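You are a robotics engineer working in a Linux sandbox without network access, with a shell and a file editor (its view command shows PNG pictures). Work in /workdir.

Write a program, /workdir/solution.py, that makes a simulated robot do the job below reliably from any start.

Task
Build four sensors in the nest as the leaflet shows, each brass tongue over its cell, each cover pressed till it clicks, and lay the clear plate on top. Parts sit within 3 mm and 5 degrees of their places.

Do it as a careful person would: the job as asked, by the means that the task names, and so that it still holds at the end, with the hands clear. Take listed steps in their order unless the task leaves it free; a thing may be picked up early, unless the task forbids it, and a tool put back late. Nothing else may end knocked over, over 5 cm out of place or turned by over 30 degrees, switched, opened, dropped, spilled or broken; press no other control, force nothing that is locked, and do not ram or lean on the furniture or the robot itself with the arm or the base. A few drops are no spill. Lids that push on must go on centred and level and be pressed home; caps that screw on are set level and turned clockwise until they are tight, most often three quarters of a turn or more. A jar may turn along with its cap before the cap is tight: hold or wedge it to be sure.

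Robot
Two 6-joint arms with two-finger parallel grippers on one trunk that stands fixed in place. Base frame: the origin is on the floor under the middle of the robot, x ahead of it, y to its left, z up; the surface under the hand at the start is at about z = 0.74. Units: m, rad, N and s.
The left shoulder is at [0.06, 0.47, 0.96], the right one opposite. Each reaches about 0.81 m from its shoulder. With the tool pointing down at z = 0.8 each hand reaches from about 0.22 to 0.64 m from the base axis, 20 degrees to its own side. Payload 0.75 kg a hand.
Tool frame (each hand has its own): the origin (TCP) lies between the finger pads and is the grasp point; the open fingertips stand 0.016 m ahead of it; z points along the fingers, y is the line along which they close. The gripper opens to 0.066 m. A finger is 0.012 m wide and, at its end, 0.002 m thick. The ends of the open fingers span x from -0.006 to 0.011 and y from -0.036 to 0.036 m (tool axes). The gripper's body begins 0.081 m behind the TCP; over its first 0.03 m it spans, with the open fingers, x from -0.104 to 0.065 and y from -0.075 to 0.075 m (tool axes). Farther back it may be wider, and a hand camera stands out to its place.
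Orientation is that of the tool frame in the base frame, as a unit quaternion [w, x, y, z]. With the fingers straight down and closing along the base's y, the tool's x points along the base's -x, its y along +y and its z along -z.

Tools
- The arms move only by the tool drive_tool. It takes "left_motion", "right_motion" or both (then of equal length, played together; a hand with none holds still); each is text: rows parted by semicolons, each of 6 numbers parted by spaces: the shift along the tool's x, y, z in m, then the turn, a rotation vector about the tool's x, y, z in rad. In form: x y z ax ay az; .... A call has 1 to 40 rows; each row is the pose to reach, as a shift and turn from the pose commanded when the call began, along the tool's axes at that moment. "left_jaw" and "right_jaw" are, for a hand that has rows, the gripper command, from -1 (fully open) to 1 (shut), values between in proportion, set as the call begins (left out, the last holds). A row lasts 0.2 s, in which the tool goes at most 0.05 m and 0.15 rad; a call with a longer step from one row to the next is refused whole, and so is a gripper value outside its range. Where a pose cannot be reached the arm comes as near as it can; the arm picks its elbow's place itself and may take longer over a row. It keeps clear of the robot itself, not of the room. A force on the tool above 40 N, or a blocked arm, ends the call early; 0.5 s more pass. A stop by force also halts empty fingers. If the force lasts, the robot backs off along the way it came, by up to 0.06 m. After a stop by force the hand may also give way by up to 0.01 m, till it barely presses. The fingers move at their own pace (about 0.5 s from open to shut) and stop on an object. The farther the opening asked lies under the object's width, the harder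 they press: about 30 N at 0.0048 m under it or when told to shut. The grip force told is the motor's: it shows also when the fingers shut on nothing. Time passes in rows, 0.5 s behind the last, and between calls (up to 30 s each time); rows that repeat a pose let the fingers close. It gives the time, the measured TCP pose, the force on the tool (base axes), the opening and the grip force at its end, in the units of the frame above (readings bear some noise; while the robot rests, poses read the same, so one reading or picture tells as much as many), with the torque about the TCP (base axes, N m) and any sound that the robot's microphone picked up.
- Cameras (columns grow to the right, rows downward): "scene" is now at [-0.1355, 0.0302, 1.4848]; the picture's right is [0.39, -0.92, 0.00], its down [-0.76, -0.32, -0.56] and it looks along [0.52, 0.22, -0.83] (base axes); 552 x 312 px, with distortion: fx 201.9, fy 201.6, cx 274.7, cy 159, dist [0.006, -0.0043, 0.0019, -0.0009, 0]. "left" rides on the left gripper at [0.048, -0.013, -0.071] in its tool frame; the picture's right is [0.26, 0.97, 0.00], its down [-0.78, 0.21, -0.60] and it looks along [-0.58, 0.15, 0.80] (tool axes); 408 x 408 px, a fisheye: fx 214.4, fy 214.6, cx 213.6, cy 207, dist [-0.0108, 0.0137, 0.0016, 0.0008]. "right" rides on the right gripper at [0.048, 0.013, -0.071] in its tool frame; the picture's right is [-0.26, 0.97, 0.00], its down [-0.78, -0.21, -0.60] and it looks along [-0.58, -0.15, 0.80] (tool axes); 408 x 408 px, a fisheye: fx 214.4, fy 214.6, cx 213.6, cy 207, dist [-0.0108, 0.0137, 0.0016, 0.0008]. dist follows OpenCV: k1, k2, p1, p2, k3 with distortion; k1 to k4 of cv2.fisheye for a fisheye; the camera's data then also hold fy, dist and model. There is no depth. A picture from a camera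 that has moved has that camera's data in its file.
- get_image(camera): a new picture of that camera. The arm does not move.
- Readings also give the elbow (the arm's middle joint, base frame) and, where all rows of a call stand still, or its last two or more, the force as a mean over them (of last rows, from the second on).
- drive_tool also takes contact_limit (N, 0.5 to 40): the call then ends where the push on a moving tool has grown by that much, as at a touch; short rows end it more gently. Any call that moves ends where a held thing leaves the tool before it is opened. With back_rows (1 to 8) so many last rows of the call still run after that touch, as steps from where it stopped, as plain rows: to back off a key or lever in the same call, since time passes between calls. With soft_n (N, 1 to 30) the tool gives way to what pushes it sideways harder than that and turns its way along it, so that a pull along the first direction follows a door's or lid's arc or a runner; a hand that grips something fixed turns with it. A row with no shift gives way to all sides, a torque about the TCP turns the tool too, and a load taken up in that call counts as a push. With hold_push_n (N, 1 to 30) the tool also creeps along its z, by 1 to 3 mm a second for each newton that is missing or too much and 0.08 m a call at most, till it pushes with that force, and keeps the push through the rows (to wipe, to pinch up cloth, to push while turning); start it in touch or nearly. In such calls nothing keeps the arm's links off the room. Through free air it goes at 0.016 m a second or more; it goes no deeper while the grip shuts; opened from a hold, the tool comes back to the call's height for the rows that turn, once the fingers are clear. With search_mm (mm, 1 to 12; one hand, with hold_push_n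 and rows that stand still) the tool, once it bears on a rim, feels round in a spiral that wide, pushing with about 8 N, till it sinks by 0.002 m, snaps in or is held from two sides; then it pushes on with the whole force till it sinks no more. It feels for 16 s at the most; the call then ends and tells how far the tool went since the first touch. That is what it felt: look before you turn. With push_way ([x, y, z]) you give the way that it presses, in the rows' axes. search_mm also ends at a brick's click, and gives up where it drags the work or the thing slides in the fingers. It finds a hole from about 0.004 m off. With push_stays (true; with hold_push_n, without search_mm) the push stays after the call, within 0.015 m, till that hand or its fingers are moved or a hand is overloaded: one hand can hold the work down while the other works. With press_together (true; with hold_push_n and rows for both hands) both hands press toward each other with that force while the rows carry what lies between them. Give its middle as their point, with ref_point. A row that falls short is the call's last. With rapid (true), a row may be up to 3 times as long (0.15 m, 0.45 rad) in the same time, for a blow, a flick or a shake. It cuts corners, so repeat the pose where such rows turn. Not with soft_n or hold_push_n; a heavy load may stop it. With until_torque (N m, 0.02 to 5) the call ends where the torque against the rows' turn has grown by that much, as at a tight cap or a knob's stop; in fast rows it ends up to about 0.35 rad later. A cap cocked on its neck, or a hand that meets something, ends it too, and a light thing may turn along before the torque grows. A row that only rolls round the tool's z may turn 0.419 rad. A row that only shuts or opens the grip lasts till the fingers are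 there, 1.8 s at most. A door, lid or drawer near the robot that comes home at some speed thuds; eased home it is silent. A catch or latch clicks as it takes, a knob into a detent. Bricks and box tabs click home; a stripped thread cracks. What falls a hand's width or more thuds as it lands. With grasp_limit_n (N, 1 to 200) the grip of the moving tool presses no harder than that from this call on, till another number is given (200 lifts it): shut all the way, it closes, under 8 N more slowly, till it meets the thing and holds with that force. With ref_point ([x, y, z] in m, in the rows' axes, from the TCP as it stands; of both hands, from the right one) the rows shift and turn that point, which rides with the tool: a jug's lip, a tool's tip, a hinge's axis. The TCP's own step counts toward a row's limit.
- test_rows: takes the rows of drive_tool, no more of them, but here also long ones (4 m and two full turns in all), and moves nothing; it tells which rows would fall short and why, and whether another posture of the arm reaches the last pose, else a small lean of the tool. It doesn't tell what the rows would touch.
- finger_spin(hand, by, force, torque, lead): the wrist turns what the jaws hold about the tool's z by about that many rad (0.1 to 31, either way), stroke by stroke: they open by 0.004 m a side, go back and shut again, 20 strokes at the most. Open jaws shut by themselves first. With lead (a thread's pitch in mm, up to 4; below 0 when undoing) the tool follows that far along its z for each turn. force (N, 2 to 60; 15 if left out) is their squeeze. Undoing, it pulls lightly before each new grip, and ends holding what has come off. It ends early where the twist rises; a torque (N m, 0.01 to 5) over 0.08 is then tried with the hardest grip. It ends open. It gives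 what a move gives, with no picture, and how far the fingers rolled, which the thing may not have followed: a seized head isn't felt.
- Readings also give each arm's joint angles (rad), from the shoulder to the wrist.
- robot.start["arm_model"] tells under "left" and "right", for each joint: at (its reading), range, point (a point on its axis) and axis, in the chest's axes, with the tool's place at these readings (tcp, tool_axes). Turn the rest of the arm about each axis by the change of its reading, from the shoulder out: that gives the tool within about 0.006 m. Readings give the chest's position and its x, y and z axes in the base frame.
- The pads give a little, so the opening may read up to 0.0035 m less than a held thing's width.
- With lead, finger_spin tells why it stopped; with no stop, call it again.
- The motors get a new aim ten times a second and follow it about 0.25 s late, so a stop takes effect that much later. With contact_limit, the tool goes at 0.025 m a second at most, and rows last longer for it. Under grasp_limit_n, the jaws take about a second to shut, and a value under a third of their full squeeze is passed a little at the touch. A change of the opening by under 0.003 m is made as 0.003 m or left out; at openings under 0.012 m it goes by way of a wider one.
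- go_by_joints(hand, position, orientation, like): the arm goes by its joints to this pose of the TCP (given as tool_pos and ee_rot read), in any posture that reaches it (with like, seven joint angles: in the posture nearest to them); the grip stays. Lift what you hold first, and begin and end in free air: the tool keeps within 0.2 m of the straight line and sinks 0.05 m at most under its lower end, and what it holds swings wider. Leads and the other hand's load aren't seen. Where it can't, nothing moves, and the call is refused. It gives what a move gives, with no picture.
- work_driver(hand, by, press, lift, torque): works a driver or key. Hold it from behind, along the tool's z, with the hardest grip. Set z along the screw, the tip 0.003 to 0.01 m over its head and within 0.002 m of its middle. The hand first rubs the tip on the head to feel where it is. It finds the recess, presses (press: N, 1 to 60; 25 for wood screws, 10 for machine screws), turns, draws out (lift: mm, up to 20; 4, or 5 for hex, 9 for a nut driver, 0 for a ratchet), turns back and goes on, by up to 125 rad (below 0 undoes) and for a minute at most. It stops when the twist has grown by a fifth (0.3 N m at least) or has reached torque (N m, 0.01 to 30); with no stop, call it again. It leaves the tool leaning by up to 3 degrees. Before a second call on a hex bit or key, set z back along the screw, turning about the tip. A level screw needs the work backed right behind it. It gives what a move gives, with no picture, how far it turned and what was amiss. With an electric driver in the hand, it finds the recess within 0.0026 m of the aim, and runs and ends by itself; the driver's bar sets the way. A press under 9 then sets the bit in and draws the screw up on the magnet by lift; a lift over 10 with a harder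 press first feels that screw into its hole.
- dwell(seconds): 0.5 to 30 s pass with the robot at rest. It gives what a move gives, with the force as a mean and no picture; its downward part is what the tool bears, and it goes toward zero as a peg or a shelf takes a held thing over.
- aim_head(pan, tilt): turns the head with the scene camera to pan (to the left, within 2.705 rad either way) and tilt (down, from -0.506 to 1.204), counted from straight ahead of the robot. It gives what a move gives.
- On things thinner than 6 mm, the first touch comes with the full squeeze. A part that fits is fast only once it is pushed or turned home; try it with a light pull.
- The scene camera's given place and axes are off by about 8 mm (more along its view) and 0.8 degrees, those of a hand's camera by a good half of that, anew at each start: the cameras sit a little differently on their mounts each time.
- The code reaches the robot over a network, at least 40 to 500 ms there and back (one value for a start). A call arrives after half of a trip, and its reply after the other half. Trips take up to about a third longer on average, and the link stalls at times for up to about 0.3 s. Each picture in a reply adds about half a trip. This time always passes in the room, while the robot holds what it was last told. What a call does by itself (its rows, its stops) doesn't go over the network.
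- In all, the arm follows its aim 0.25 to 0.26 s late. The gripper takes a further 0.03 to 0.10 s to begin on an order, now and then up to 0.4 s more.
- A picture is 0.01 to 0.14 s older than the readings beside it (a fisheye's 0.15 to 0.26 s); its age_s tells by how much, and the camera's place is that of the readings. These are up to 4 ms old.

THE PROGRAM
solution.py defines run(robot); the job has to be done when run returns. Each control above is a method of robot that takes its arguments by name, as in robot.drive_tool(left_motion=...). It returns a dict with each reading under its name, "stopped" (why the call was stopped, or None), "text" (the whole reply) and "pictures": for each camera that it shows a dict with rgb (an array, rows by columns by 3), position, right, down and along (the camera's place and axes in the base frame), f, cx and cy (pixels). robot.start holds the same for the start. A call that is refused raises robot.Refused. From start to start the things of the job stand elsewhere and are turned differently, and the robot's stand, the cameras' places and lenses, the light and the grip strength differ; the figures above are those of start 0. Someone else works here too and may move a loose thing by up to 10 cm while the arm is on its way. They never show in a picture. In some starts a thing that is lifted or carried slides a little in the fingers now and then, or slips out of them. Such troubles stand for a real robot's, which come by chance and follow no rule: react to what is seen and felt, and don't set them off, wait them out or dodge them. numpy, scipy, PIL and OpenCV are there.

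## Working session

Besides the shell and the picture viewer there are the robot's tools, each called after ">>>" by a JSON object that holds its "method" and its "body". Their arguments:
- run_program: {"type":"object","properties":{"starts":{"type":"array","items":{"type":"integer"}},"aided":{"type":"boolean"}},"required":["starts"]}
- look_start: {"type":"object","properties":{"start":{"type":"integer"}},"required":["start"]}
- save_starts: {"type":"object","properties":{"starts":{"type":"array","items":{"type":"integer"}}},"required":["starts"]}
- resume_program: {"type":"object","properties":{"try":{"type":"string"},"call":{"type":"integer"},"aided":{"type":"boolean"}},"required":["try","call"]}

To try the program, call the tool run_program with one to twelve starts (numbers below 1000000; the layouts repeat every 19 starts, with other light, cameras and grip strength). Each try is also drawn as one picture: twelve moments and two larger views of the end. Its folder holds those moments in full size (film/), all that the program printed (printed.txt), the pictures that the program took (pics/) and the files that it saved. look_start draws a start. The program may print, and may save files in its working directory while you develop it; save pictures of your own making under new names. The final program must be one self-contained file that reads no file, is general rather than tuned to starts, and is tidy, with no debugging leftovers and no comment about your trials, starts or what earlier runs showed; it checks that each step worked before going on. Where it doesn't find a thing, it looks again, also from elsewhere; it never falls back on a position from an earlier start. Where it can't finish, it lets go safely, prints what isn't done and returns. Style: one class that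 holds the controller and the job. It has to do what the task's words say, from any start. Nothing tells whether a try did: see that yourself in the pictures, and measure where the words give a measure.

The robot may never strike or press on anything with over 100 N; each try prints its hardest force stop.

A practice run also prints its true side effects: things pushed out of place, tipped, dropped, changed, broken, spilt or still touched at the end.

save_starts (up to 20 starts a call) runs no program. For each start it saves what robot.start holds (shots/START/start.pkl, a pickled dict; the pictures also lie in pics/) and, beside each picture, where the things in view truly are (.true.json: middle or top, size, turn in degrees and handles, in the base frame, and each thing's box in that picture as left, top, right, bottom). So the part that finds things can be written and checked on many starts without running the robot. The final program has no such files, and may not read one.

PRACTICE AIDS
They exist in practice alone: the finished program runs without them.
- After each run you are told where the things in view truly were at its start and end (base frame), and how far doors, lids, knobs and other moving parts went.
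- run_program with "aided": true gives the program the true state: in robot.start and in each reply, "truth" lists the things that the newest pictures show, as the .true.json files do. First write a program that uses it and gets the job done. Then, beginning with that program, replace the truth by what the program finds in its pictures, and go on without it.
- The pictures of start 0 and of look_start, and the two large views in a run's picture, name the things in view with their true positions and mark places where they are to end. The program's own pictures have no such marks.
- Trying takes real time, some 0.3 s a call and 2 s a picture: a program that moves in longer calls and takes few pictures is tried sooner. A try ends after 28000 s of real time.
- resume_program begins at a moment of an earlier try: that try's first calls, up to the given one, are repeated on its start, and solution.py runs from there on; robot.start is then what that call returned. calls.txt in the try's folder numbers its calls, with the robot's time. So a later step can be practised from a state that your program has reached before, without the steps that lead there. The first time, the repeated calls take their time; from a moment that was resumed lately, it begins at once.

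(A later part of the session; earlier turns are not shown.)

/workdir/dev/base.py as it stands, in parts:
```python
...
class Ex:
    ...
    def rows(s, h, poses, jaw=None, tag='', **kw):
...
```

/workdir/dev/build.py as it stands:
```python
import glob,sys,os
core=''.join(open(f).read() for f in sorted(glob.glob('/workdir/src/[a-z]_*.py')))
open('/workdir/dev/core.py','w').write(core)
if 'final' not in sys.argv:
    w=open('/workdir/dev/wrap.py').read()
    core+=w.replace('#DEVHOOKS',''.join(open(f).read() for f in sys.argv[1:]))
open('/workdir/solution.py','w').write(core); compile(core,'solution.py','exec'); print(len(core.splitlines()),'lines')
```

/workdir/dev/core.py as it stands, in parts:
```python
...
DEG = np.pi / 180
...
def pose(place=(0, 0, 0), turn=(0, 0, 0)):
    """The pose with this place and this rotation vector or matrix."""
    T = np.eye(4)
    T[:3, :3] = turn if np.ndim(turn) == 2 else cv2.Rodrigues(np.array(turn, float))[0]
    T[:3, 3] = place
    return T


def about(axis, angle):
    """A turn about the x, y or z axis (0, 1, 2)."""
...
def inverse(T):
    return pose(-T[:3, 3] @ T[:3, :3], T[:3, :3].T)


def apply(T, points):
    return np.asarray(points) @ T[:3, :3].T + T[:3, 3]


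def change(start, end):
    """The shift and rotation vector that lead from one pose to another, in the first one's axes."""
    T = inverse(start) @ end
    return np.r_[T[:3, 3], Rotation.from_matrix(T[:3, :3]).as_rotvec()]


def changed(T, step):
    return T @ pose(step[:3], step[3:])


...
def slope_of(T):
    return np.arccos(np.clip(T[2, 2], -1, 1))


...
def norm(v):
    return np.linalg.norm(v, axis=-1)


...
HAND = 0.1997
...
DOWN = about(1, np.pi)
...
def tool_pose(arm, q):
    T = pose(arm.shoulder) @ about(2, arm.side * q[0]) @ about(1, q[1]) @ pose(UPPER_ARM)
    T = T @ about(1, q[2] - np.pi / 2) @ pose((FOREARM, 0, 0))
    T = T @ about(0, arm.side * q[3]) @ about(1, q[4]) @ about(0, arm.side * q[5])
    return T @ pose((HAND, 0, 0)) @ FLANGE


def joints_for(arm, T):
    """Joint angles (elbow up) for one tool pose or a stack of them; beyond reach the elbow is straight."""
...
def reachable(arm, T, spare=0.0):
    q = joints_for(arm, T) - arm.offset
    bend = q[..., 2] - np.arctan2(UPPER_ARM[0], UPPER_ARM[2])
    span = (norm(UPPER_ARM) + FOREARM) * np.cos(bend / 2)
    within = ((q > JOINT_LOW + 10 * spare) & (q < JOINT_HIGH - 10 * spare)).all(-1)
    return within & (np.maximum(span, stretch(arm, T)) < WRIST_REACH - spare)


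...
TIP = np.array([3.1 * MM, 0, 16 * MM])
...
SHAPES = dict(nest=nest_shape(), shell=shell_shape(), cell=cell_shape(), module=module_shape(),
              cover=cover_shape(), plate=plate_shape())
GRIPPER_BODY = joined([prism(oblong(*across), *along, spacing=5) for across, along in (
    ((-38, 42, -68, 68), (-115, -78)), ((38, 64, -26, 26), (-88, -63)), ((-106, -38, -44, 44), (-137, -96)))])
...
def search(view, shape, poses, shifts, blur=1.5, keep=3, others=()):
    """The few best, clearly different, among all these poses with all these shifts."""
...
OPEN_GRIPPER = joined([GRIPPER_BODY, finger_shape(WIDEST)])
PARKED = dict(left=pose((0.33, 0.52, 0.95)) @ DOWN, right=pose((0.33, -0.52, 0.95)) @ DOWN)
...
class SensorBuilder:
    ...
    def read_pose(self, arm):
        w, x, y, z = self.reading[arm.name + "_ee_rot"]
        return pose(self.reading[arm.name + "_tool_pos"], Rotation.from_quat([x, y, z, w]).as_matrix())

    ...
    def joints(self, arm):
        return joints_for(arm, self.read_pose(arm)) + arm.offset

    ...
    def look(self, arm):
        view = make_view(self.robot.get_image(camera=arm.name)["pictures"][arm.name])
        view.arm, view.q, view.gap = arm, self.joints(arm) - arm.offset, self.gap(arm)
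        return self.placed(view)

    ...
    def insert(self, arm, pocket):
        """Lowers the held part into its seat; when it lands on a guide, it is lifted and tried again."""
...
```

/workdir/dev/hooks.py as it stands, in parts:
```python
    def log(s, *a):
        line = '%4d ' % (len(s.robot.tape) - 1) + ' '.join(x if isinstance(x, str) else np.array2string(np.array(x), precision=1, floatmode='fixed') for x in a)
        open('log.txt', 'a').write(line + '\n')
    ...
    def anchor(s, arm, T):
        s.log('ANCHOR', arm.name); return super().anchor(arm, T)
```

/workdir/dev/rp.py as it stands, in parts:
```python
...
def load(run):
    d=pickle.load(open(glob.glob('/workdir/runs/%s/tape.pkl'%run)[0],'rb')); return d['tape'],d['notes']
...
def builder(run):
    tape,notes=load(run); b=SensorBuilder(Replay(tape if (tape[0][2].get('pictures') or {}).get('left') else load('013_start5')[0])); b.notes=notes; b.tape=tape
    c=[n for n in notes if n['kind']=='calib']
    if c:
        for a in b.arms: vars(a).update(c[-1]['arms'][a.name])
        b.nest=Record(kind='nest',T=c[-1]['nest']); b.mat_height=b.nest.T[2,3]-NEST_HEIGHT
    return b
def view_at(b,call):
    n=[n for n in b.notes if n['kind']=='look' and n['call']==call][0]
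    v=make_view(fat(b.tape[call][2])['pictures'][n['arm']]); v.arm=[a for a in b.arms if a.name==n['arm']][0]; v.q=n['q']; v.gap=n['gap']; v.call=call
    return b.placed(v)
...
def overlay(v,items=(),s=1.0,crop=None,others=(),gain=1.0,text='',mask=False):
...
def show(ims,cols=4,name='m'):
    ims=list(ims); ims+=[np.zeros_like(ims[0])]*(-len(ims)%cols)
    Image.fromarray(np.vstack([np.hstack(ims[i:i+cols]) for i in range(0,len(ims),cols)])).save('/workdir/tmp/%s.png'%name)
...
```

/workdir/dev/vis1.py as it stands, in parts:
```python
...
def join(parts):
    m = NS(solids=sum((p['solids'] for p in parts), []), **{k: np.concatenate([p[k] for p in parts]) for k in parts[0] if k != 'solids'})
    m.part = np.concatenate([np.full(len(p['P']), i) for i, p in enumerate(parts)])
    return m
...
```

```bash
cd /workdir; cat > tmp/t3.py <<'E'
import sys; sys.path.insert(0,'/workdir/dev')
from rp import *
b=builder('018_start4')
print(b.tape[154][1]); print(b.tape[154][2]['text'][:900])
for run,calls in (('018_start4',(154,163,183,192,201,228,230,232,233,234)),('018_start7',(570,586,629,631,632))):
  b=builder(run)
  for k in calls:
    name,kw,r=b.tape[k]
    if name!='drive_tool': continue
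    arm=[x for x in b.arms if x.name+'_motion' in kw][0]; b.reading=r; T=b.read_pose(arm)
    n=[n for n in b.notes if n['kind']=='move' and n['call']==k]
    G=tool_pose(arm,n[0]['goal']-arm.offset) if n else T
    body=apply(T,GRIPPER_BODY.at); w=T[:3,3]-HAND*T[:3,2]
    print(k,arm.name,'tcp',T[:3,3],'goal',G[:3,3],'wrist',w,'minx',body[body[:,0].argmin()],'cam',(T@arm.mount)[:3,3],'q',np.round(b.joints(arm),2),'F',r[arm.name+'_ft_force'])
E
python3 tmp/t3.py
```

```text
{'right_motion': '0.003128 0.006218 0.006633 -0.000861 0.009796 0.011844; 0.002886 0.006905 0.013363 0.003765 0.012799 0.011476; 0.002642 0.007592 0.020090 0.008397 0.015801 0.011093; 0.002396 0.008279 0.026816 0.013035 0.018804 0.010698; 0.002148 0.008966 0.033539 0.017680 0.021808 0.010289; 0.001898 0.009653 0.040261 0.022333 0.024813 0.009867; 0.001898 0.009653 0.040261 0.022333 0.024813 0.009867'}
clock: 388.8
left_tool_pos: [0.3214, 0.5257, 0.9513]
left_ee_rot: [-0.024, 0.064, 0.998, 0.011]
left_ft_force: [3.0, 0.8, -0.3]
left_wrist_torque: [-0.05, -0.06, 0.05]
left_finger_gap: 0.0658
left_gripper_force: 0.0
left_joint angles: [-0.185, -0.201, 0.0, 2.166, -0.035, 1.218, -0.302]
left_elbow: [0.058, 0.4699, 1.266]
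right_tool_pos: [0.2585, -0.0851, 0.8035]
right_ee_rot: [0.079, 0.698, 0.675, 0.225]
right_ft_force: [-5.8, -7.8, 8.7]
right_wrist_torque: [-0.09, 0.58, 0.06]
right_finger_gap: 0.0441
right_gripper_force: 0.1
right_joint angles: [1.251, 0.408, 0.0, 2.044, -0.815, 0.483, -2.733]
right_elbow: [0.1152, -0.305, 1.212]
right hand out of reach, approached as far as the arm can: row 3 (row 3: the arm would meet the robot's body; short by 0.008 m and 0.0 rad)
right joints allow a turn about the tool's z of: [2.269, 0.0]
chest position: [0.0, 0.0, 0.9601]
chest axes: [[1.0, 0.0, 0
154 right tcp [ 0.2585 -0.0851  0.8035] goal [ 0.2758 -0.0826  0.7769] wrist [ 0.1745 -0.1237  0.9805] minx [ 0.1479 -0.0636  0.8855] cam [ 0.241  -0.0491  0.8782] q [ 1.25  0.4   2.06 -0.85  0.49 -2.72] F [-5.8, -7.8, 8.7]
163 right tcp [ 0.2637 -0.0869  0.8013] goal [ 0.2755 -0.0829  0.7768] wrist [ 0.184  -0.1271  0.9799] minx [ 0.1547 -0.0668  0.8858] cam [ 0.2475 -0.0514  0.8765] q [ 1.22  0.41  2.06 -0.81  0.46 -2.79] F [-4.4, -9.1, 9.5]
183 left tcp [ 0.2769 -0.0848  0.7995] goal [ 0.2835 -0.0766  0.7802] wrist [ 0.1859 -0.0907  0.9772] minx [ 0.1594 -0.11    0.8677] cam [ 0.2401 -0.0373  0.8665] q [ 1.35  1.02  0.84 -0.46  1.2  -0.13] F [-5.1, 12.2, 16.5]
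192 right tcp [ 0.2651 -0.0323  0.7977] goal [ 0.2754 -0.0364  0.7776] wrist [ 0.1864 -0.0194  0.9808] minx [ 0.1543 -0.0601  0.8775] cam [ 0.2234 -0.078   0.8556] q [ 1.3   0.65  1.58 -0.55  0.95  0.12] F [-5.6, -13.3, 11.3]
201 right tcp [ 0.2628 -0.0824  0.8044] goal [ 0.2749 -0.0771  0.7789] wrist [ 0.1802 -0.1351  0.9784] minx [ 0.1518 -0.0737  0.8863] cam [ 0.2263 -0.1481  0.8436] q [ 1.22  0.39  2.09 -0.95  0.4   0.49] F [-5.4, -8.3, 9.0]
228 left tcp [ 0.2687 -0.0239  0.8129] goal [ 0.2699 -0.0233  0.812 ] wrist [0.1932 0.0504 0.9822] minx [ 0.1441 -0.0586  0.9342] cam [0.2465 0.0502 0.8589] q [ 1.26  0.57  1.71 -0.61  0.39  0.05] F [0.7, -0.5, 4.7]
230 left tcp [ 0.2875 -0.0365  0.7788] goal [ 0.2854 -0.0373  0.7771] wrist [0.2081 0.041  0.9448] minx [ 0.1603 -0.069   0.898 ] cam [0.2641 0.0385 0.8228] q [ 1.24  0.69  1.65 -0.74  0.32  0.17] F [-2.1, 8.0, 5.2]
232 left tcp [ 0.2881 -0.0372  0.7731] goal [ 0.2849 -0.038   0.7718] wrist [0.2112 0.041  0.94  ] minx [ 0.1628 -0.0693  0.8943] cam [0.2654 0.0379 0.8171] q [ 1.23  0.7   1.64 -0.71  0.31  0.15] F [-2.6, 7.2, 3.7]
233 left tcp [ 0.288  -0.0388  0.7677] goal [ 0.2869 -0.0381  0.7661] wrist [0.2121 0.0394 0.9351] minx [ 0.1622 -0.07    0.8887] cam [0.2663 0.0363 0.8122] q [ 1.23  0.72  1.63 -0.71  0.3   0.13] F [-1.6, 4.7, 4.7]
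234 left tcp [ 0.2888 -0.038   0.7649] goal [ 0.289  -0.0375  0.7635] wrist [0.2129 0.0398 0.9325] minx [ 0.1629 -0.0693  0.8857] cam [0.2672 0.037  0.8096] q [ 1.23  0.72  1.63 -0.71  0.3   0.13] F [-4.2, 7.9, 5.6]
570 right tcp [ 0.2486 -0.143   0.8298] goal [ 0.2742 -0.1525  0.7709] wrist [ 0.1199 -0.1096  0.9788] minx [ 0.1189 -0.1631  0.8764] cam [ 0.1896 -0.1767  0.8838] q [ 1.38  0.41  2.04 -0.84  1.02  0.48] F [-0.2, -0.3, 3.5]
586 right tcp [ 0.2544 -0.1398  0.837 ] goal [ 0.2765 -0.1523  0.7691] wrist [ 0.1319 -0.0684  0.9776] minx [ 0.1233 -0.1354  0.8838] cam [ 0.1915 -0.1572  0.8943] q [ 1.37  0.51  1.86 -0.72  1.25  0.37] F [0.6, 2.0, 3.4]
629 right tcp [ 0.2951 -0.1554  0.7684] goal [ 0.2937 -0.1551  0.7692] wrist [ 0.2866 -0.0609  0.9441] minx [ 0.2197 -0.0707  0.8469] cam [ 0.2471 -0.1352  0.8379] q [ 1.04  0.73  1.57 -0.22  1.29  0.62] F [1.2, 1.8, 2.9]
631 right tcp [ 0.2935 -0.1568  0.7658] goal [ 0.2933 -0.1561  0.766 ] wrist [ 0.285  -0.0627  0.9417] minx [ 0.2181 -0.0724  0.8445] cam [ 0.2455 -0.1369  0.8353] q [ 1.04  0.73  1.58 -0.22  1.28  0.62] F [0.7, 1.6, 2.6]
632 right tcp [ 0.2934 -0.1567  0.7639] goal [ 0.2953 -0.1576  0.7605] wrist [ 0.2852 -0.0625  0.9398] minx [ 0.218  -0.0724  0.8428] cam [ 0.2455 -0.1368  0.8335] q [ 1.04  0.73  1.58 -0.22  1.28  0.62] F [-1.5, 2.2, 11.3]
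```

View /workdir/runs/018_start4/film.png

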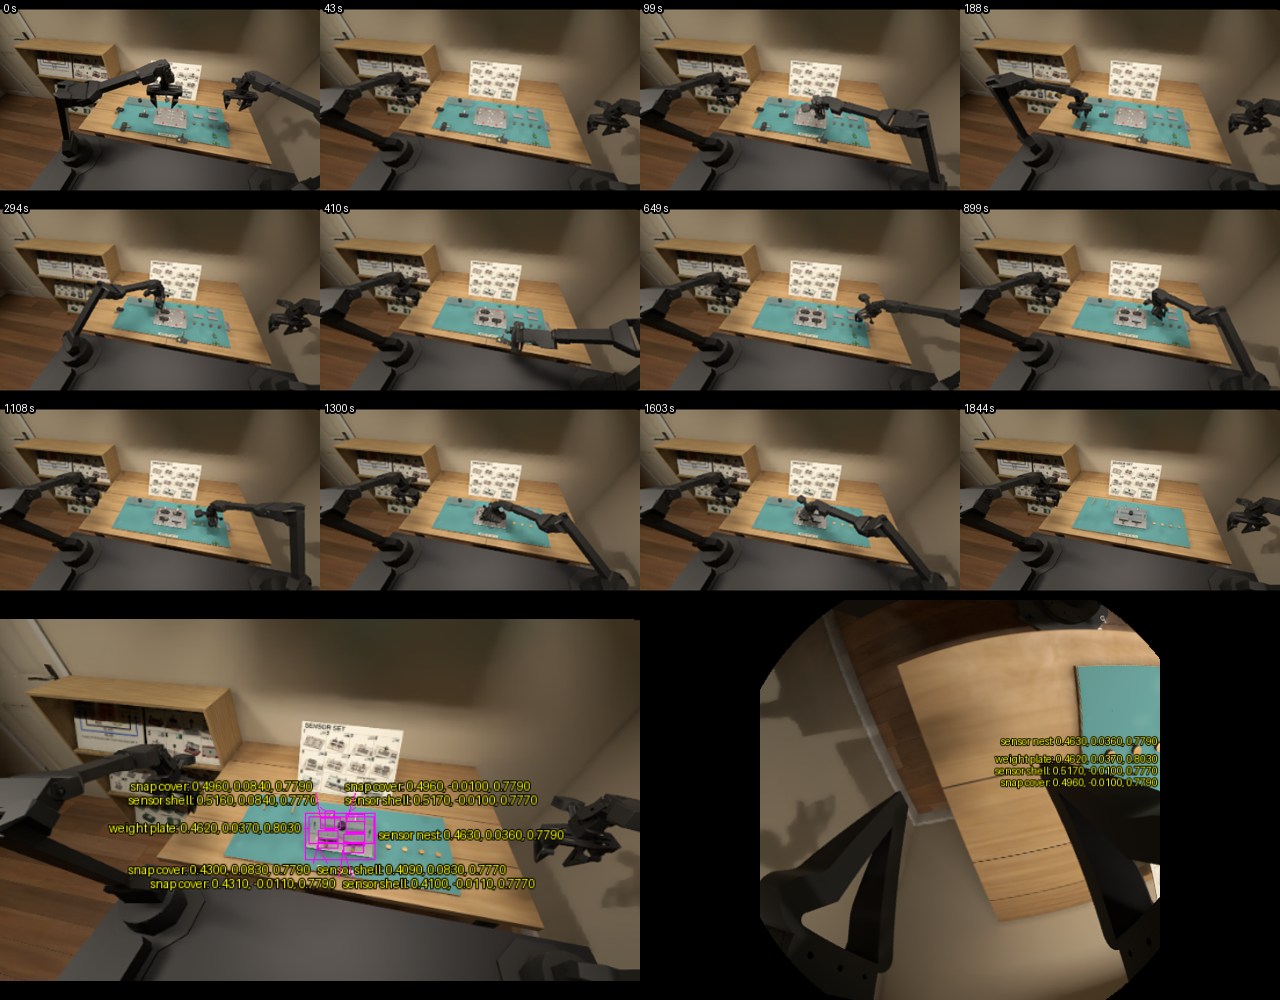

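```bash
cd /workdir; cat > tmp/t4.py <<'E'
import sys,re,collections; sys.path.insert(0,'/workdir/dev')
from rp import *
import os
C=collections.Counter(); rows=[]
for d in sorted(glob.glob('runs/01[78]*')):
    run=os.path.basename(d); b=builder(run)
    for k,(name,kw,r) in enumerate(b.tape):
        if name in('get_image','start'): continue
        for line in r['text'].splitlines():
            if line.startswith(('left ','right ')) and 'joint' not in line[:14]:
                key=re.sub(r'[-0-9.]+','N',line)[:150]; C[key]+=1
                if 'body' in line:
                    arm=[x for x in b.arms if line.startswith(x.name)][0]; b.reading=r; T=b.read_pose(arm); body=apply(T,GRIPPER_BODY.at)
                    rows.append((run,k,arm.name,T,r[arm.name+'_ft_force'])); keys=[x for x in r if 'left' not in x]
for k,v in C.most_common(): print(v,k)
print(keys)
pickle.dump(rows,open('tmp/body.pkl','wb'))
print(collections.Counter(r[0] for r in rows))
E
python3 tmp/t4.py
```

```text
11 right hand out of reach, approached as far as the arm can: row N (row N: the arm would meet the robot's body; short by N m and N rad)
3 right hand out of reach, approached as far as the arm can: row N (row N: joint N at its end (N is at the shoulder); short by N m and N rad)
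2 left hand out of reach, approached as far as the arm can: row N (row N: the arm would meet the robot's body; short by N m and N rad)
1 right hand out of reach, approached as far as the arm can: row N (row N: the arm can't take that pose from this posture; short by N m and N rad)
['stopped', 'text', 'clock', 'right_tool_pos', 'right_ee_rot', 'right_ft_force', 'right_wrist_torque', 'right_finger_gap', 'right_gripper_force', 'right_joint angles', 'right_elbow', 'right hand out of reach, approached as far as the arm can', "right joints allow a turn about the tool's z of", 'chest position', 'chest axes', 'head pan, tilt', 'truth', 'pictures']
Counter({'018_start4': 7, '018_start7': 6})
```

View /workdir/start0/pics/000_scene.png

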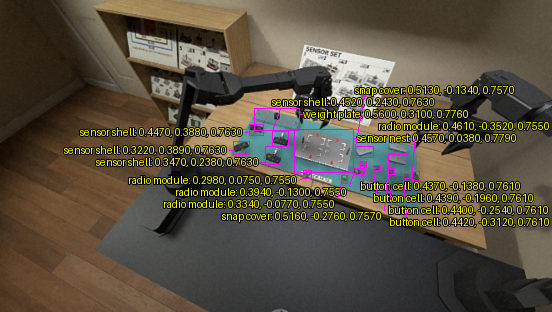

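```bash
cd /workdir; cat > tmp/t5.py <<'E'
import sys,re,collections,os; sys.path.insert(0,'/workdir/dev')
from rp import *
S=collections.defaultdict(list)
for d in sorted(glob.glob('runs/018*')):
    run=os.path.basename(d); b=builder(run); N=[n for n in b.notes if n['kind']=='fit']
    row=[]
    for i,n in enumerate(N):
        if n['how']=='relocate' and i and N[i-1]['how']=='relocate' and i+1<len(N) and N[i+1]['how']=='held' and slope_of(n['T'])<.1:
            z=(n['T'][2,3]-b.mat_height)*1e3; z0=(N[i-1]['T'][2,3]-b.mat_height)*1e3
            H=[m for m in N[i+1:i+8] if m['how']=='held'][:2]
            low=[min(apply(inverse(m['grip']),TIP+(s*.0048,0,0))[2] for s in (-1,1))*1e3 for m in H]
            S[n['what']].append((z0,z,low[0],low[-1]))
            if n['what']=='cell': row.append('%.1f/%.1f>%.1f/%.1f'%(z0,z,low[0],low[-1]))
    print(run[4:],' '.join(row))
for k,v in S.items():
    v=np.array(v); v=v[(np.abs(v[:,1]-(8 if k in('cell','plate') else 0))<5)]; print(k,len(v),v.mean(0).round(1),v.std(0).round(1),'corr',np.corrcoef(v[:,1],v[:,3])[0,1].round(2))
E
python3 tmp/t5.py
```

```text
start10 8.0/7.6>-0.7/-1.3 6.3/6.6>0.2/0.2 6.7/7.2>0.6/0.6
start11 7.9/8.3>-2.0/-1.9 8.2/8.8>1.6/2.6 8.4/8.1>0.8/0.4 11.9/11.6>1.9/0.9
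start13 6.4/7.5>0.8/0.7 6.3/7.6>1.0/2.8 8.9/9.3>1.6/2.9 -1.2/-1.1>2.6/2.9 7.1/7.4>0.7/1.8 -1.4/-0.6>1.1/1.2 -0.9/0.4>2.9/2.5 -0.1/-0.4>0.4/0.3
start3 4.8/6.4>2.4/3.9 7.2/7.0>-1.9/-2.2 7.5/7.4>-2.3/-2.3 -0.6/-0.8>0.7/0.7 7.1/6.7>1.5/1.5 -1.6/-1.4>1.4/1.9 1.1/1.2>1.9/1.5
start4 6.9/7.5>2.3/3.6 -2.7/-2.6>2.5/1.7 6.8/6.6>-0.1/-0.5 6.0/6.6>-1.0/-0.9 6.3/7.2>0.3/1.8 -0.4/-0.4>1.8/2.2
start5 6.9/7.7>0.9/-1.1 1.3/-0.1>-1.1/-0.7 7.9/9.3>1.8/1.3 7.9/7.7>-0.2/0.7 8.2/9.0>1.3/1.0
start6 4.2/5.3>1.8/2.1 -0.8/-0.7>2.1/1.9 5.1/7.6>2.5/1.7 5.0/5.6>-0.1/-0.4 7.4/6.6>-1.5/-1.5
start7 8.8/8.8>-1.1/-2.0 7.4/7.1>-1.8/-1.9 -1.5/-1.1>1.5/1.2 9.4/8.5>-0.0/-0.1 8.4/8.9>0.7/1.4 2.0/1.9>1.4/1.1
start8 
start9 8.2/9.0>1.2/1.2 9.2/8.6>-0.0/1.3 8.3/8.8>-0.9/-1.9 11.6/12.2>4.6/4.2 -1.2/-1.3>0.3/1.3 1.3/1.2>1.7/0.9 -1.4/-0.7>2.2/0.6 0.1/0.6>2.8/2.9 -0.3/0.2>0.7/1.1 -0.5/0.3>1.3/0.9
shell 41 [0.9 1.1 2.6 2.6] [0.7 0.6 0.7 0.8] corr 0.2
cell 35 [7.5 7.9 0.5 0.6] [1.6 1.4 1.5 1.8] corr 0.24
module 37 [-0.7 -0.3  1.5  1.3] [1.  0.9 0.8 1. ] corr -0.03
cover 37 [-0.7 -0.3  2.7  2.8] [1.2 1.2 0.9 0.9] corr -0.07
plate 5 [ 7.8  7.5 17.2 17.1] [1.2 0.8 2.1 1.9] corr 0.68
```

```bash
cd /workdir; cat > tmp/t6.py <<'E'
import sys; sys.path.insert(0,'/workdir/dev')
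from rp import *
ims=[]
for run,calls in (('018_start13',(306,330)),('018_start9',(382,408,431,435)),('018_start3',(295,)),('018_start7',(335,))):
    b=builder(run)
    for c in calls:
        n=[n for n in b.notes if n['kind']=='fit' and n['how']=='held' and n['view']==c][0]; v=view_at(b,c); v.free=v.between
        t=[t for t in b.tape[c][2].get('truth',[]) if 'cell' in t['name']]; t=min(t,key=lambda t:norm(np.array(t['centre'])-n['T'][:3,3]))
        ims.append(overlay(v,[(SHAPES['cell'],n['T'])],3.5,(n['T'][:3,3],42),text='%s %d fit %d true %d'%(run[4:],c,slope_of(n['T'])/DEG,t['tilt'])))
show(ims)
E
python3 tmp/t6.py
```

```text
(no output)
```

View /workdir/tmp/m.png

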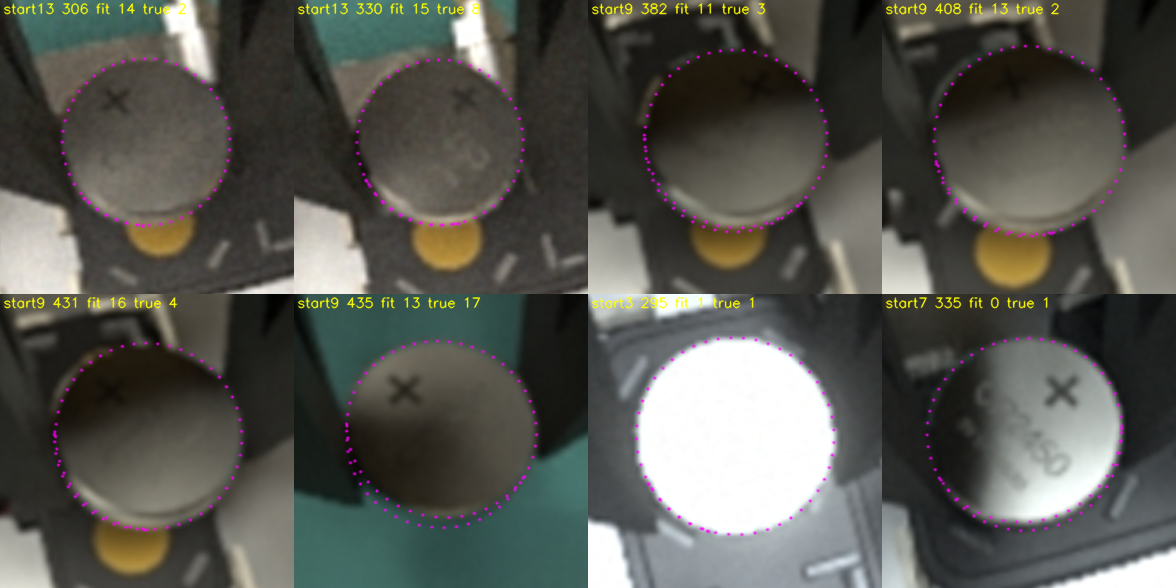

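```bash
cd /workdir; cat > tmp/t7.py <<'E'
import re,glob,collections,numpy as np
S=collections.defaultdict(list); L=collections.defaultdict(list); tries=collections.defaultdict(list)
for f in sorted(glob.glob('runs/018*/log.txt')):
    n=0; last=None
    for l in open(f):
        if 'PLAN' in l: n=0; lean=int(re.search(r'lean (-?\d+)',l)[1])
        m=re.search(r'DOWN\? (\w+) (\w+) xy \[(.*?)\] z \[(.*?)\](?: TRUE z (\S+)\.\.(\S+) tilt (\d+))?',l)
        if m:
            n+=1; z=np.array(m[4].split(),float); xy=np.array(m[3].split(),float)
            if m[2]=='True':
                tries[m[1]].append(n); last=(xy.max(),z.mean(),lean)
                if m[5]: S[m[1]].append((z.mean(),z.min()-float(m[5]),lean))
        m=re.search(r'LAID (\w+) \d views (\d) score (\S+) excess (\S+)',l)
        if m: L[m[1]].append((int(m[2]),float(m[3]),float(m[4])))
for k,v in S.items():
    v=np.array(v); print(k,len(v),'z at release %.1f+-%.1f max %.1f'%(v[:,0].mean(),v[:,0].std(),v[:,0].max()),'fit-true %.1f+-%.1f'%(v[:,1].mean(),v[:,1].std()),np.sort(v[:,1]).round(1)[[0,1,-2,-1]],'tries',collections.Counter(tries[k]))
    a=np.array(L[k]); print('   laid views',collections.Counter(a[:,0].astype(int).tolist()),'score min',np.sort(a[:,1])[:4],'excess max',np.sort(a[:,2])[-6:])
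E
python3 tmp/t7.py
```

```text
shell 39 z at release 1.4+-1.1 max 3.9 fit-true 0.6+-0.6 [-0.7 -0.1  2.   2. ] tries Counter({1: 33, 2: 4, 7: 1, 3: 1})
   laid views Counter({1: 39}) score min [0.39 0.4  0.41 0.42] excess max [0.34 0.34 0.35 0.38 0.42 0.68]
cell 36 z at release 1.2+-1.1 max 3.7 fit-true -0.1+-1.1 [-2.5 -1.8  1.7  2.7] tries Counter({1: 21, 2: 8, 3: 5, 4: 1, 5: 1})
   laid views Counter({1: 36, 2: 36}) score min [0.55 0.59 0.61 0.62] excess max [0.79 0.99 1.23 1.66 1.92 3.47]
module 35 z at release 1.3+-0.8 max 3.2 fit-true -0.1+-0.9 [-1.7 -1.6  1.5  2.2] tries Counter({1: 21, 2: 10, 3: 4})
   laid views Counter({1: 35, 2: 35, 3: 2}) score min [0.42 0.42 0.45 0.45] excess max [0.89 1.04 1.05 1.13 1.16 1.51]
cover 19 z at release -0.2+-0.6 max 1.2 fit-true -0.4+-0.8 [-2.1 -1.7  0.8  1.3] tries Counter({1: 27, 2: 5, 3: 1})
   laid views Counter({1: 33, 2: 1, 3: 1, 4: 1}) score min [0.38 0.41 0.41 0.45] excess max [0.74 0.81 0.91 0.93 0.94 2.91]
plate 5 z at release 14.5+-1.4 max 16.9 fit-true -0.5+-0.5 [-1.2 -0.8 -0.3  0.3] tries Counter({1: 3, 2: 2})
   laid views Counter({1: 5}) score min [0.55 0.55 0.58 0.6 ] excess max [0.24 0.3  0.34 0.36 0.5 ]
```

```bash
cd /workdir; cat > dev/x_probe.py <<'E'
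    def run(s):
        import re
        arm = s.arms[1]
        for a in s.arms: s.anchor(a, PARKED[a.name])
        def probe(via, T0, T1):
            n = 30; path = via + [T0] + [changed(T0, change(T0, T1) * (k + 1) / n) for k in range(n)]
            rows = "; ".join(" ".join(f"{v:.6f}" for v in change(arm.command, T)) for T in path)
            r = s.robot.r.test_rows(right_motion=rows)
            open('log.txt', 'a').write('PROBE %s -> %s off %d\n%s\n' % (T0[:3, 3], T1[:3, 3], len(via) + 1, r['text'][:420]))
        via = [pose((0.33, -0.3, 1.0)) @ DOWN]
        for x, y in ((0.05, -0.1), (0.12, -0.1), (0.12, -0.25)):
            probe(via, pose((x, y, 0.98)) @ DOWN, pose((x, y, 0.86)) @ DOWN)
        for y, z in ((0.0, 0.87), (-0.15, 0.87), (-0.3, 0.87), (-0.15, 0.80), (-0.47, 0.87), (-0.47, 0.80), (-0.15, 0.70)):
            probe(via, pose((0.30, y, z)) @ DOWN, pose((0.15, y, z)) @ DOWN)
E
python3 dev/build.py dev/hooks.py dev/x_probe.py
```

```text
1847 lines
```

>>> {"method": "run_program", "body": {"starts": [4], "aided": true}}

```text
start 4: the program ran to its end; ended at 8 s after 12 calls; force stops 0; side effects: none; picture: runs/019_start4/film.png
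truly, at the start (base frame, m): sensor nest middle [0.463, 0.036, 0.779], turned -90.0 degrees; sensor shell middle [0.306, -0.06, 0.768], turned -93.0 degrees; button cell middle [0.439, -0.139, 0.761], turned -90.0 degrees; radio module middle [0.591, -0.018, 0.755], turned -79.0 degrees; sensor shell middle [0.318, 0.333, 0.763], turned -177.0 degrees; button cell middle [0.44, -0.197, 0.761], turned -90.0 degrees; radio module middle [0.612, -0.169, 0.755], turned -13.0 degrees; sensor shell middle [0.462, 0.242, 0.763], turned -88.0 degrees; button cell middle [0.44, -0.255, 0.761], turned -90.0 degrees; radio module middle [0.312, -0.275, 0.755], turned 79.0 degrees; sensor shell middle [0.447, 0.453, 0.759], turned 69.0 degrees; button cell middle [0.441, -0.313, 0.761], turned -90.0 degrees; radio module middle [0.37, -0.271, 0.755], turned -169.0 degrees; weight plate middle [0.571, 0.307, 0.776], turned -90.0 degrees; snap cover middle [0.515, -0.168, 0.757], turned -90.0 degrees; snap cover middle [0.516, -0.278, 0.757], turned -90.0 degrees
truly, at the end (base frame, m): sensor nest middle [0.463, 0.036, 0.779], turned -90.0 degrees; sensor shell middle [0.306, -0.06, 0.768], turned -93.0 degrees; button cell middle [0.439, -0.139, 0.761], turned -90.0 degrees; radio module middle [0.591, -0.018, 0.755], turned -79.0 degrees; sensor shell middle [0.318, 0.333, 0.763], turned -177.0 degrees; button cell middle [0.44, -0.197, 0.761], turned -90.0 degrees; radio module middle [0.612, -0.169, 0.755], turned -13.0 degrees; sensor shell middle [0.462, 0.242, 0.763], turned -88.0 degrees; button cell middle [0.44, -0.255, 0.761], turned -90.0 degrees; radio module middle [0.312, -0.275, 0.755], turned 79.0 degrees; sensor shell middle [0.447, 0.453, 0.759],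 turned 69.0 degrees; button cell middle [0.441, -0.313, 0.761], turned -90.0 degrees; radio module middle [0.37, -0.271, 0.755], turned -169.0 degrees; weight plate middle [0.571, 0.307, 0.776], turned -90.0 degrees; snap cover middle [0.515, -0.168, 0.757], turned -90.0 degrees; snap cover middle [0.516, -0.278, 0.757], turned -90.0 degrees
real 3 s cpu 0
```

```bash
cd /workdir; cut -c1-330 runs/019_start4/log.txt | head -50
```

```text
   0 ANCHOR left
   1 ANCHOR right
PROBE [ 0.05 -0.1   0.98] -> [ 0.05 -0.1   0.86] off 2
every row is in reach
PROBE [ 0.12 -0.1   0.98] -> [ 0.12 -0.1   0.86] off 2
every row is in reach
PROBE [ 0.12 -0.25  0.98] -> [ 0.12 -0.25  0.86] off 2
every row is in reach
PROBE [0.3  0.   0.87] -> [0.15 0.   0.87] off 2
every row is in reach
PROBE [ 0.3  -0.15  0.87] -> [ 0.15 -0.15  0.87] off 2
every row is in reach
PROBE [ 0.3  -0.3   0.87] -> [ 0.15 -0.3   0.87] off 2
every row is in reach
PROBE [ 0.3  -0.15  0.8 ] -> [ 0.15 -0.15  0.8 ] off 2
right hand would fall short: row 24, 25, 26, 27, 28, 29, 30, 31, 32 (row 24: the arm would meet the robot's body; short by 0.007 m and 0.0 rad; no clear posture reaches the last pose from here)
PROBE [ 0.3  -0.47  0.87] -> [ 0.15 -0.47  0.87] off 2
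right hand would fall short: row 27, 28, 29, 30, 31, 32 (row 27: the arm would meet the robot's body; short by 0.007 m and 0.0 rad; no clear posture reaches the last pose from here)
PROBE [ 0.3  -0.47  0.8 ] -> [ 0.15 -0.47  0.8 ] off 2
right hand would fall short: row 18, 19, 20, 21, 22, 23, 24, 25, 26, 27, 28, 29, 30, 31, 32 (row 18: the arm would meet the robot's body; short by 0.008 m and 0.0 rad; no clear posture reaches the last pose from here)
PROBE [ 0.3  -0.15  0.7 ] -> [ 0.15 -0.15  0.7 ] off 2
right hand would fall short: row 14, 15, 16, 17, 18, 19, 20, 21, 22, 23, 24, 25, 26, 27, 28, 29, 30, 31, 32 (row 14: the arm would meet the robot's body; short by 0.003 m and 0.0 rad; no clear posture reaches the last pose from here)
```

```bash
cd /workdir; cat > dev/x_probe.py <<'E'
    def run(s):
        import re
        arm = s.arms[1]; rng = np.random.default_rng(0); out = []
        for a in s.arms: s.anchor(a, PARKED[a.name])
        while len(out) < 220:
            y, z = rng.uniform(-0.6, 0.12), rng.uniform(0.755, 0.81)
            R = about(2, rng.uniform(-1.5, 1.5)) @ about(1, -rng.uniform(0, 0.95)) @ about(2, rng.uniform(-np.pi, np.pi)) @ DOWN
            line = [pose((0.39 - 0.006 * k, y, z)) @ R for k in range(30)]
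            ok = reachable(arm, np.array(line))
            if not ok[:12].all(): continue
            line = line[:30 if ok.all() else int(np.argmin(ok))]
            q0, q1 = joints_for(arm, arm.command), joints_for(arm, line[0])
            path = [tool_pose(arm, q0 + (q1 - q0) * k / 9) for k in range(1, 9)] + line
            try: r = s.robot.r.test_rows(right_motion="; ".join(" ".join(f"{v:.6f}" for v in change(arm.command, T)) for T in path))
            except s.robot.Refused: continue
            m = re.search(r"\(row (\d+): ([^;]*); short by ([0-9.]+)", r['text'])
            out.append((path[int(m[1]) - 1], m[2], float(m[3]), int(m[1])) if m else (path[-1], 'free', 0, 0))
        _pk.dump(out, open('probe.pkl', 'wb'))
E
python3 dev/build.py dev/hooks.py dev/x_probe.py
```

```text
1851 lines
```

>>> {"method": "run_program", "body": {"starts": [4], "aided": true}}

```text
start 4: the program ran to its end; ended at 77 s after 222 calls; force stops 0; side effects: none; picture: runs/020_start4/film.png
truly, at the start (base frame, m): sensor nest middle [0.463, 0.036, 0.779], turned -90.0 degrees; sensor shell middle [0.306, -0.06, 0.768], turned -93.0 degrees; button cell middle [0.439, -0.139, 0.761], turned -90.0 degrees; radio module middle [0.591, -0.018, 0.755], turned -79.0 degrees; sensor shell middle [0.318, 0.333, 0.763], turned -177.0 degrees; button cell middle [0.44, -0.197, 0.761], turned -90.0 degrees; radio module middle [0.612, -0.169, 0.755], turned -13.0 degrees; sensor shell middle [0.462, 0.242, 0.763], turned -88.0 degrees; button cell middle [0.44, -0.255, 0.761], turned -90.0 degrees; radio module middle [0.312, -0.275, 0.755], turned 79.0 degrees; sensor shell middle [0.447, 0.453, 0.759], turned 69.0 degrees; button cell middle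 [0.441, -0.313, 0.761], turned -90.0 degrees; radio module middle [0.37, -0.271, 0.755], turned -169.0 degrees; weight plate middle [0.571, 0.307, 0.776], turned -90.0 degrees; snap cover middle [0.515, -0.168, 0.757], turned -90.0 degrees; snap cover middle [0.516, -0.278, 0.757], turned -90.0 degrees
truly, at the end (base frame, m): sensor nest middle [0.463, 0.036, 0.779], turned -90.0 degrees; sensor shell middle [0.306, -0.06, 0.768], turned -93.0 degrees; button cell middle [0.439, -0.139, 0.761], turned -90.0 degrees; radio module middle [0.591, -0.018, 0.755], turned -79.0 degrees; sensor shell middle [0.318, 0.333, 0.763], turned -177.0 degrees; button cell middle [0.44, -0.197, 0.761], turned -90.0 degrees; radio module middle [0.612, -0.169, 0.755], turned -13.0 degrees; sensor shell middle [0.462, 0.242, 0.763], turned -88.0 degrees; button cell middle [0.44, -0.255, 0.761], turned -90.0 degrees; radio module middle [0.312, -0.275, 0.755], turned 79.0 degrees; sensor shell middle [0.447, 0.453, 0.759], turned 69.0 degrees; button cell middle [0.441, -0.313, 0.761], turned -90.0 degrees; radio module middle [0.37, -0.271, 0.755], turned -169.0 degrees; weight plate middle [0.571, 0.307, 0.776], turned -90.0 degrees; snap cover middle [0.515, -0.168, 0.757], turned -90.0 degrees; snap cover middle [0.516, -0.278, 0.757], turned -90.0 degrees
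real 63 s cpu 1
```

```bash
cd /workdir; cat > tmp/t8.py <<'E'
import sys,collections; sys.path.insert(0,'/workdir/dev')
from rp import *
P=pickle.load(open('runs/020_start4/probe.pkl','rb')); print(collections.Counter(p[1] for p in P))
B=[pose((p[2],0,0))@p[0] for p in P if 'body' in p[1] and p[3]>9]; F=[p[0] for p in P if p[1]=='free']
for zt in (0.85,0.86,0.87,0.88,0.89,0.9,0.92):
  row=[]
  for lo,hi in ((-.6,-.35),(-.35,.2)):
    def mx(T):
        p=apply(T,OPEN_GRIPPER.at); return (p[:,0]+np.maximum(p[:,2]-zt,0)*1.0).min()
    v=np.array([mx(T) for T in B if lo<T[1,3]<hi]); f=np.array([mx(T) for T in F if lo<T[1,3]<hi]+[1])
    row.append('n%d mean %.3f sd %.3f min %.3f max %.3f free min %.3f'%(len(v),v.mean(),v.std(),v.min(),v.max(),f.min()))
  print(zt,' | '.join(row))
E
python3 tmp/t8.py
```

```text
Counter({"the arm would meet the robot's body": 152, 'joint 6 at its end (1 is at the shoulder)': 34, 'free': 32, "the arm can't take that pose from this posture": 2})
0.85 n43 mean 0.165 sd 0.014 min 0.117 max 0.200 free min 0.137 | n109 mean 0.161 sd 0.017 min 0.091 max 0.185 free min 0.113
0.86 n43 mean 0.163 sd 0.014 min 0.110 max 0.190 free min 0.135 | n109 mean 0.158 sd 0.018 min 0.088 max 0.185 free min 0.103
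0.87 n43 mean 0.160 sd 0.014 min 0.109 max 0.180 free min 0.134 | n109 mean 0.157 sd 0.019 min 0.084 max 0.185 free min 0.103
0.88 n43 mean 0.159 sd 0.013 min 0.109 max 0.180 free min 0.134 | n109 mean 0.156 sd 0.020 min 0.081 max 0.185 free min 0.103
0.89 n43 mean 0.157 sd 0.014 min 0.109 max 0.180 free min 0.134 | n109 mean 0.155 sd 0.020 min 0.079 max 0.185 free min 0.099
0.9 n43 mean 0.156 sd 0.014 min 0.108 max 0.180 free min 0.134 | n109 mean 0.155 sd 0.020 min 0.079 max 0.185 free min 0.095
0.92 n43 mean 0.156 sd 0.015 min 0.108 max 0.180 free min 0.134 | n109 mean 0.155 sd 0.021 min 0.079 max 0.185 free min 0.094
```

```bash
cd /workdir; cat > tmp/t9.py <<'E'
import sys,collections,os; sys.path.insert(0,'/workdir/dev')
from rp import *
P=pickle.load(open('runs/020_start4/probe.pkl','rb')); b=builder('018_start4'); arm=b.arms[1]
print([(p[3],round(joints_for(arm,p[0])[5],2)) for p in P if 'joint 6' in p[1]][:20])
print([(p[3],joints_for(arm,p[0]).round(2)) for p in P if 'posture' in p[1]])
print(b.tape[0][2]['arm_model']['right'] if 0 else [j['range'] for j in b.tape[0][2]['arm_model']['right']['joints']] if 'joints' in b.tape[0][2]['arm_model']['right'] else b.tape[0][2]['arm_model']['right'])
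for d in sorted(glob.glob('runs/01[78]*')):
    run=os.path.basename(d); b=builder(run)
    for k,(name,kw,r) in enumerate(b.tape):
        for key in r:
            if 'out of reach' in key and 'body' not in str(r[key]): print(run,k,r[key],r[key.split()[0]+'_joint angles'])
E
python3 tmp/t9.py; cat dev/tnest.py
```

```text
[(9, np.float64(-2.12)), (8, np.float64(-2.34)), (8, np.float64(-2.21)), (7, np.float64(-2.26)), (8, np.float64(-1.5)), (9, np.float64(2.4)), (9, np.float64(-2.64)), (7, np.float64(-2.06)), (9, np.float64(-2.39)), (7, np.float64(-2.3)), (8, np.float64(-2.37)), (7, np.float64(-1.87)), (7, np.float64(2.14)), (9, np.float64(-2.75)), (9, np.float64(-2.71)), (8, np.float64(-2.6)), (8, np.float64(-2.07)), (7, np.float64(-2.32)), (9, np.float64(-2.49)), (9, np.float64(2.28))]
[(9, array([-0.52,  0.42,  2.41,  1.49,  0.79,  1.3 ])), (9, array([-0.6 ,  0.46,  2.46,  1.7 ,  0.83,  1.24]))]
{'at': [0.48538, 0.08395, 0.0, 1.63799, 0.00087, 1.44199, 0.48119], 'range': [[-3.05433, 3.05433], [-1.81514, 1.22173], [0.0, 0.0], [0.03491, 3.10669], [-3.05433, 3.05433], [-1.8326, 2.19911], [-3.05433, 3.05433]], 'point': [[0.06, -0.47, -0.0481], [0.06, -0.47, 0.0], [0.06, -0.47, 0.0], [0.1347, -0.4306, 0.294], [0.3096, -0.3383, 0.2638], [0.3971, -0.2922, 0.2488], [0.3949, -0.2933, 0.144]], 'axis': [[0.0, 0.0, 1.0], [-0.4665, 0.8845, 0.0], [0.0, 0.0, 0.0], [-0.4665, 0.8845, 0.0], [0.8744, 0.4612, -0.1506], [-0.4664, 0.8846, 0.0008], [-0.0203, -0.0098, -0.9997]], 'slides': [False, False, False, False, False, False, False], 'tcp': [0.3931, -0.2942, 0.0491], 'tool_axes': [[-0.9998, -0.0032, 0.0195], [-0.0034, 0.9999, -0.0097], [-0.0195, -0.0098, -0.9998]]}
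017_start6 472 row 1 (row 1: the arm can't take that pose from this posture; short by 0.0 m and 0.087 rad) [0.433, 0.675, 0.0, 2.009, 2.068, 0.689, -2.95]
017_start6 473 row 1 (row 1: joint 6 at its end (1 is at the shoulder); short by 0.009 m and 0.017 rad) [0.476, 0.679, 0.0, 2.047, 2.194, 0.721, -3.053]
017_start6 474 row 3 (row 3: joint 6 at its end (1 is at the shoulder); short by 0.004 m and 0.017 rad) [0.461, 0.67, 0.0, 2.058, 2.171, 0.745, -3.051]
017_start6 500 row 3 (row 3: joint 2 at its end (1 is at the shoulder); short by 0.005 m and 0.017 rad) [0.883, 1.215, 0.0, 0.494, 0.051, 1.693, -0.408]
import sys,json; sys.path.insert(0,'/workdir/dev')
from rp import *
def nest_truth(s):
    for c in ('scene','left','right'):
        J=json.load(open(glob.glob('/workdir/shots/%d/pics/*%s.true.json'%(s,c))[0])); J=J['things'] if isinstance(J,dict) else J
        for t in J:
            if t['name']=='sensor nest': return flat(*t['centre'][:2],.765,t['yaw']*DEG)
b=state('017_start0',53); b.loose=[]; b.mat=np.ones_like(b.mat); b.far_edge=9
for a in b.arms: a.offset=np.zeros(6)
def lean(g): return np.arctan2(-g.T[2,0],-g.T[2,2])/DEG
def table(T):
    b.nest.T=T; out=[]
    for kind in ('shell','cell','module','cover'):
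        row=[]
        for p in range(4):
            b.sensors=[{'shell':P} if kind!='shell' or k!=p else {} for k,P in enumerate(POCKETS)]
            S=raised(b.seat(kind,p),min(SEATS[kind].entry*.6,3*MM)); o=b.roomy(b.options(kind,S,False),kind,S,None,OPEN_NARROW,1)
            row.append('%3d/%.1f'%(lean(o[0].grip),o[0].cost+o[0].grip.cost) if o else '  ---  ')
        out.append(' '.join(row))
    return ' | '.join(out)
if __name__=='__main__':
  for s in range(19):
    T=nest_truth(s); print('%2d (%3d,%4d,%4d)'%(s,*T[:2,3]*1e3,yaw_of(T)/DEG),table(T))
```

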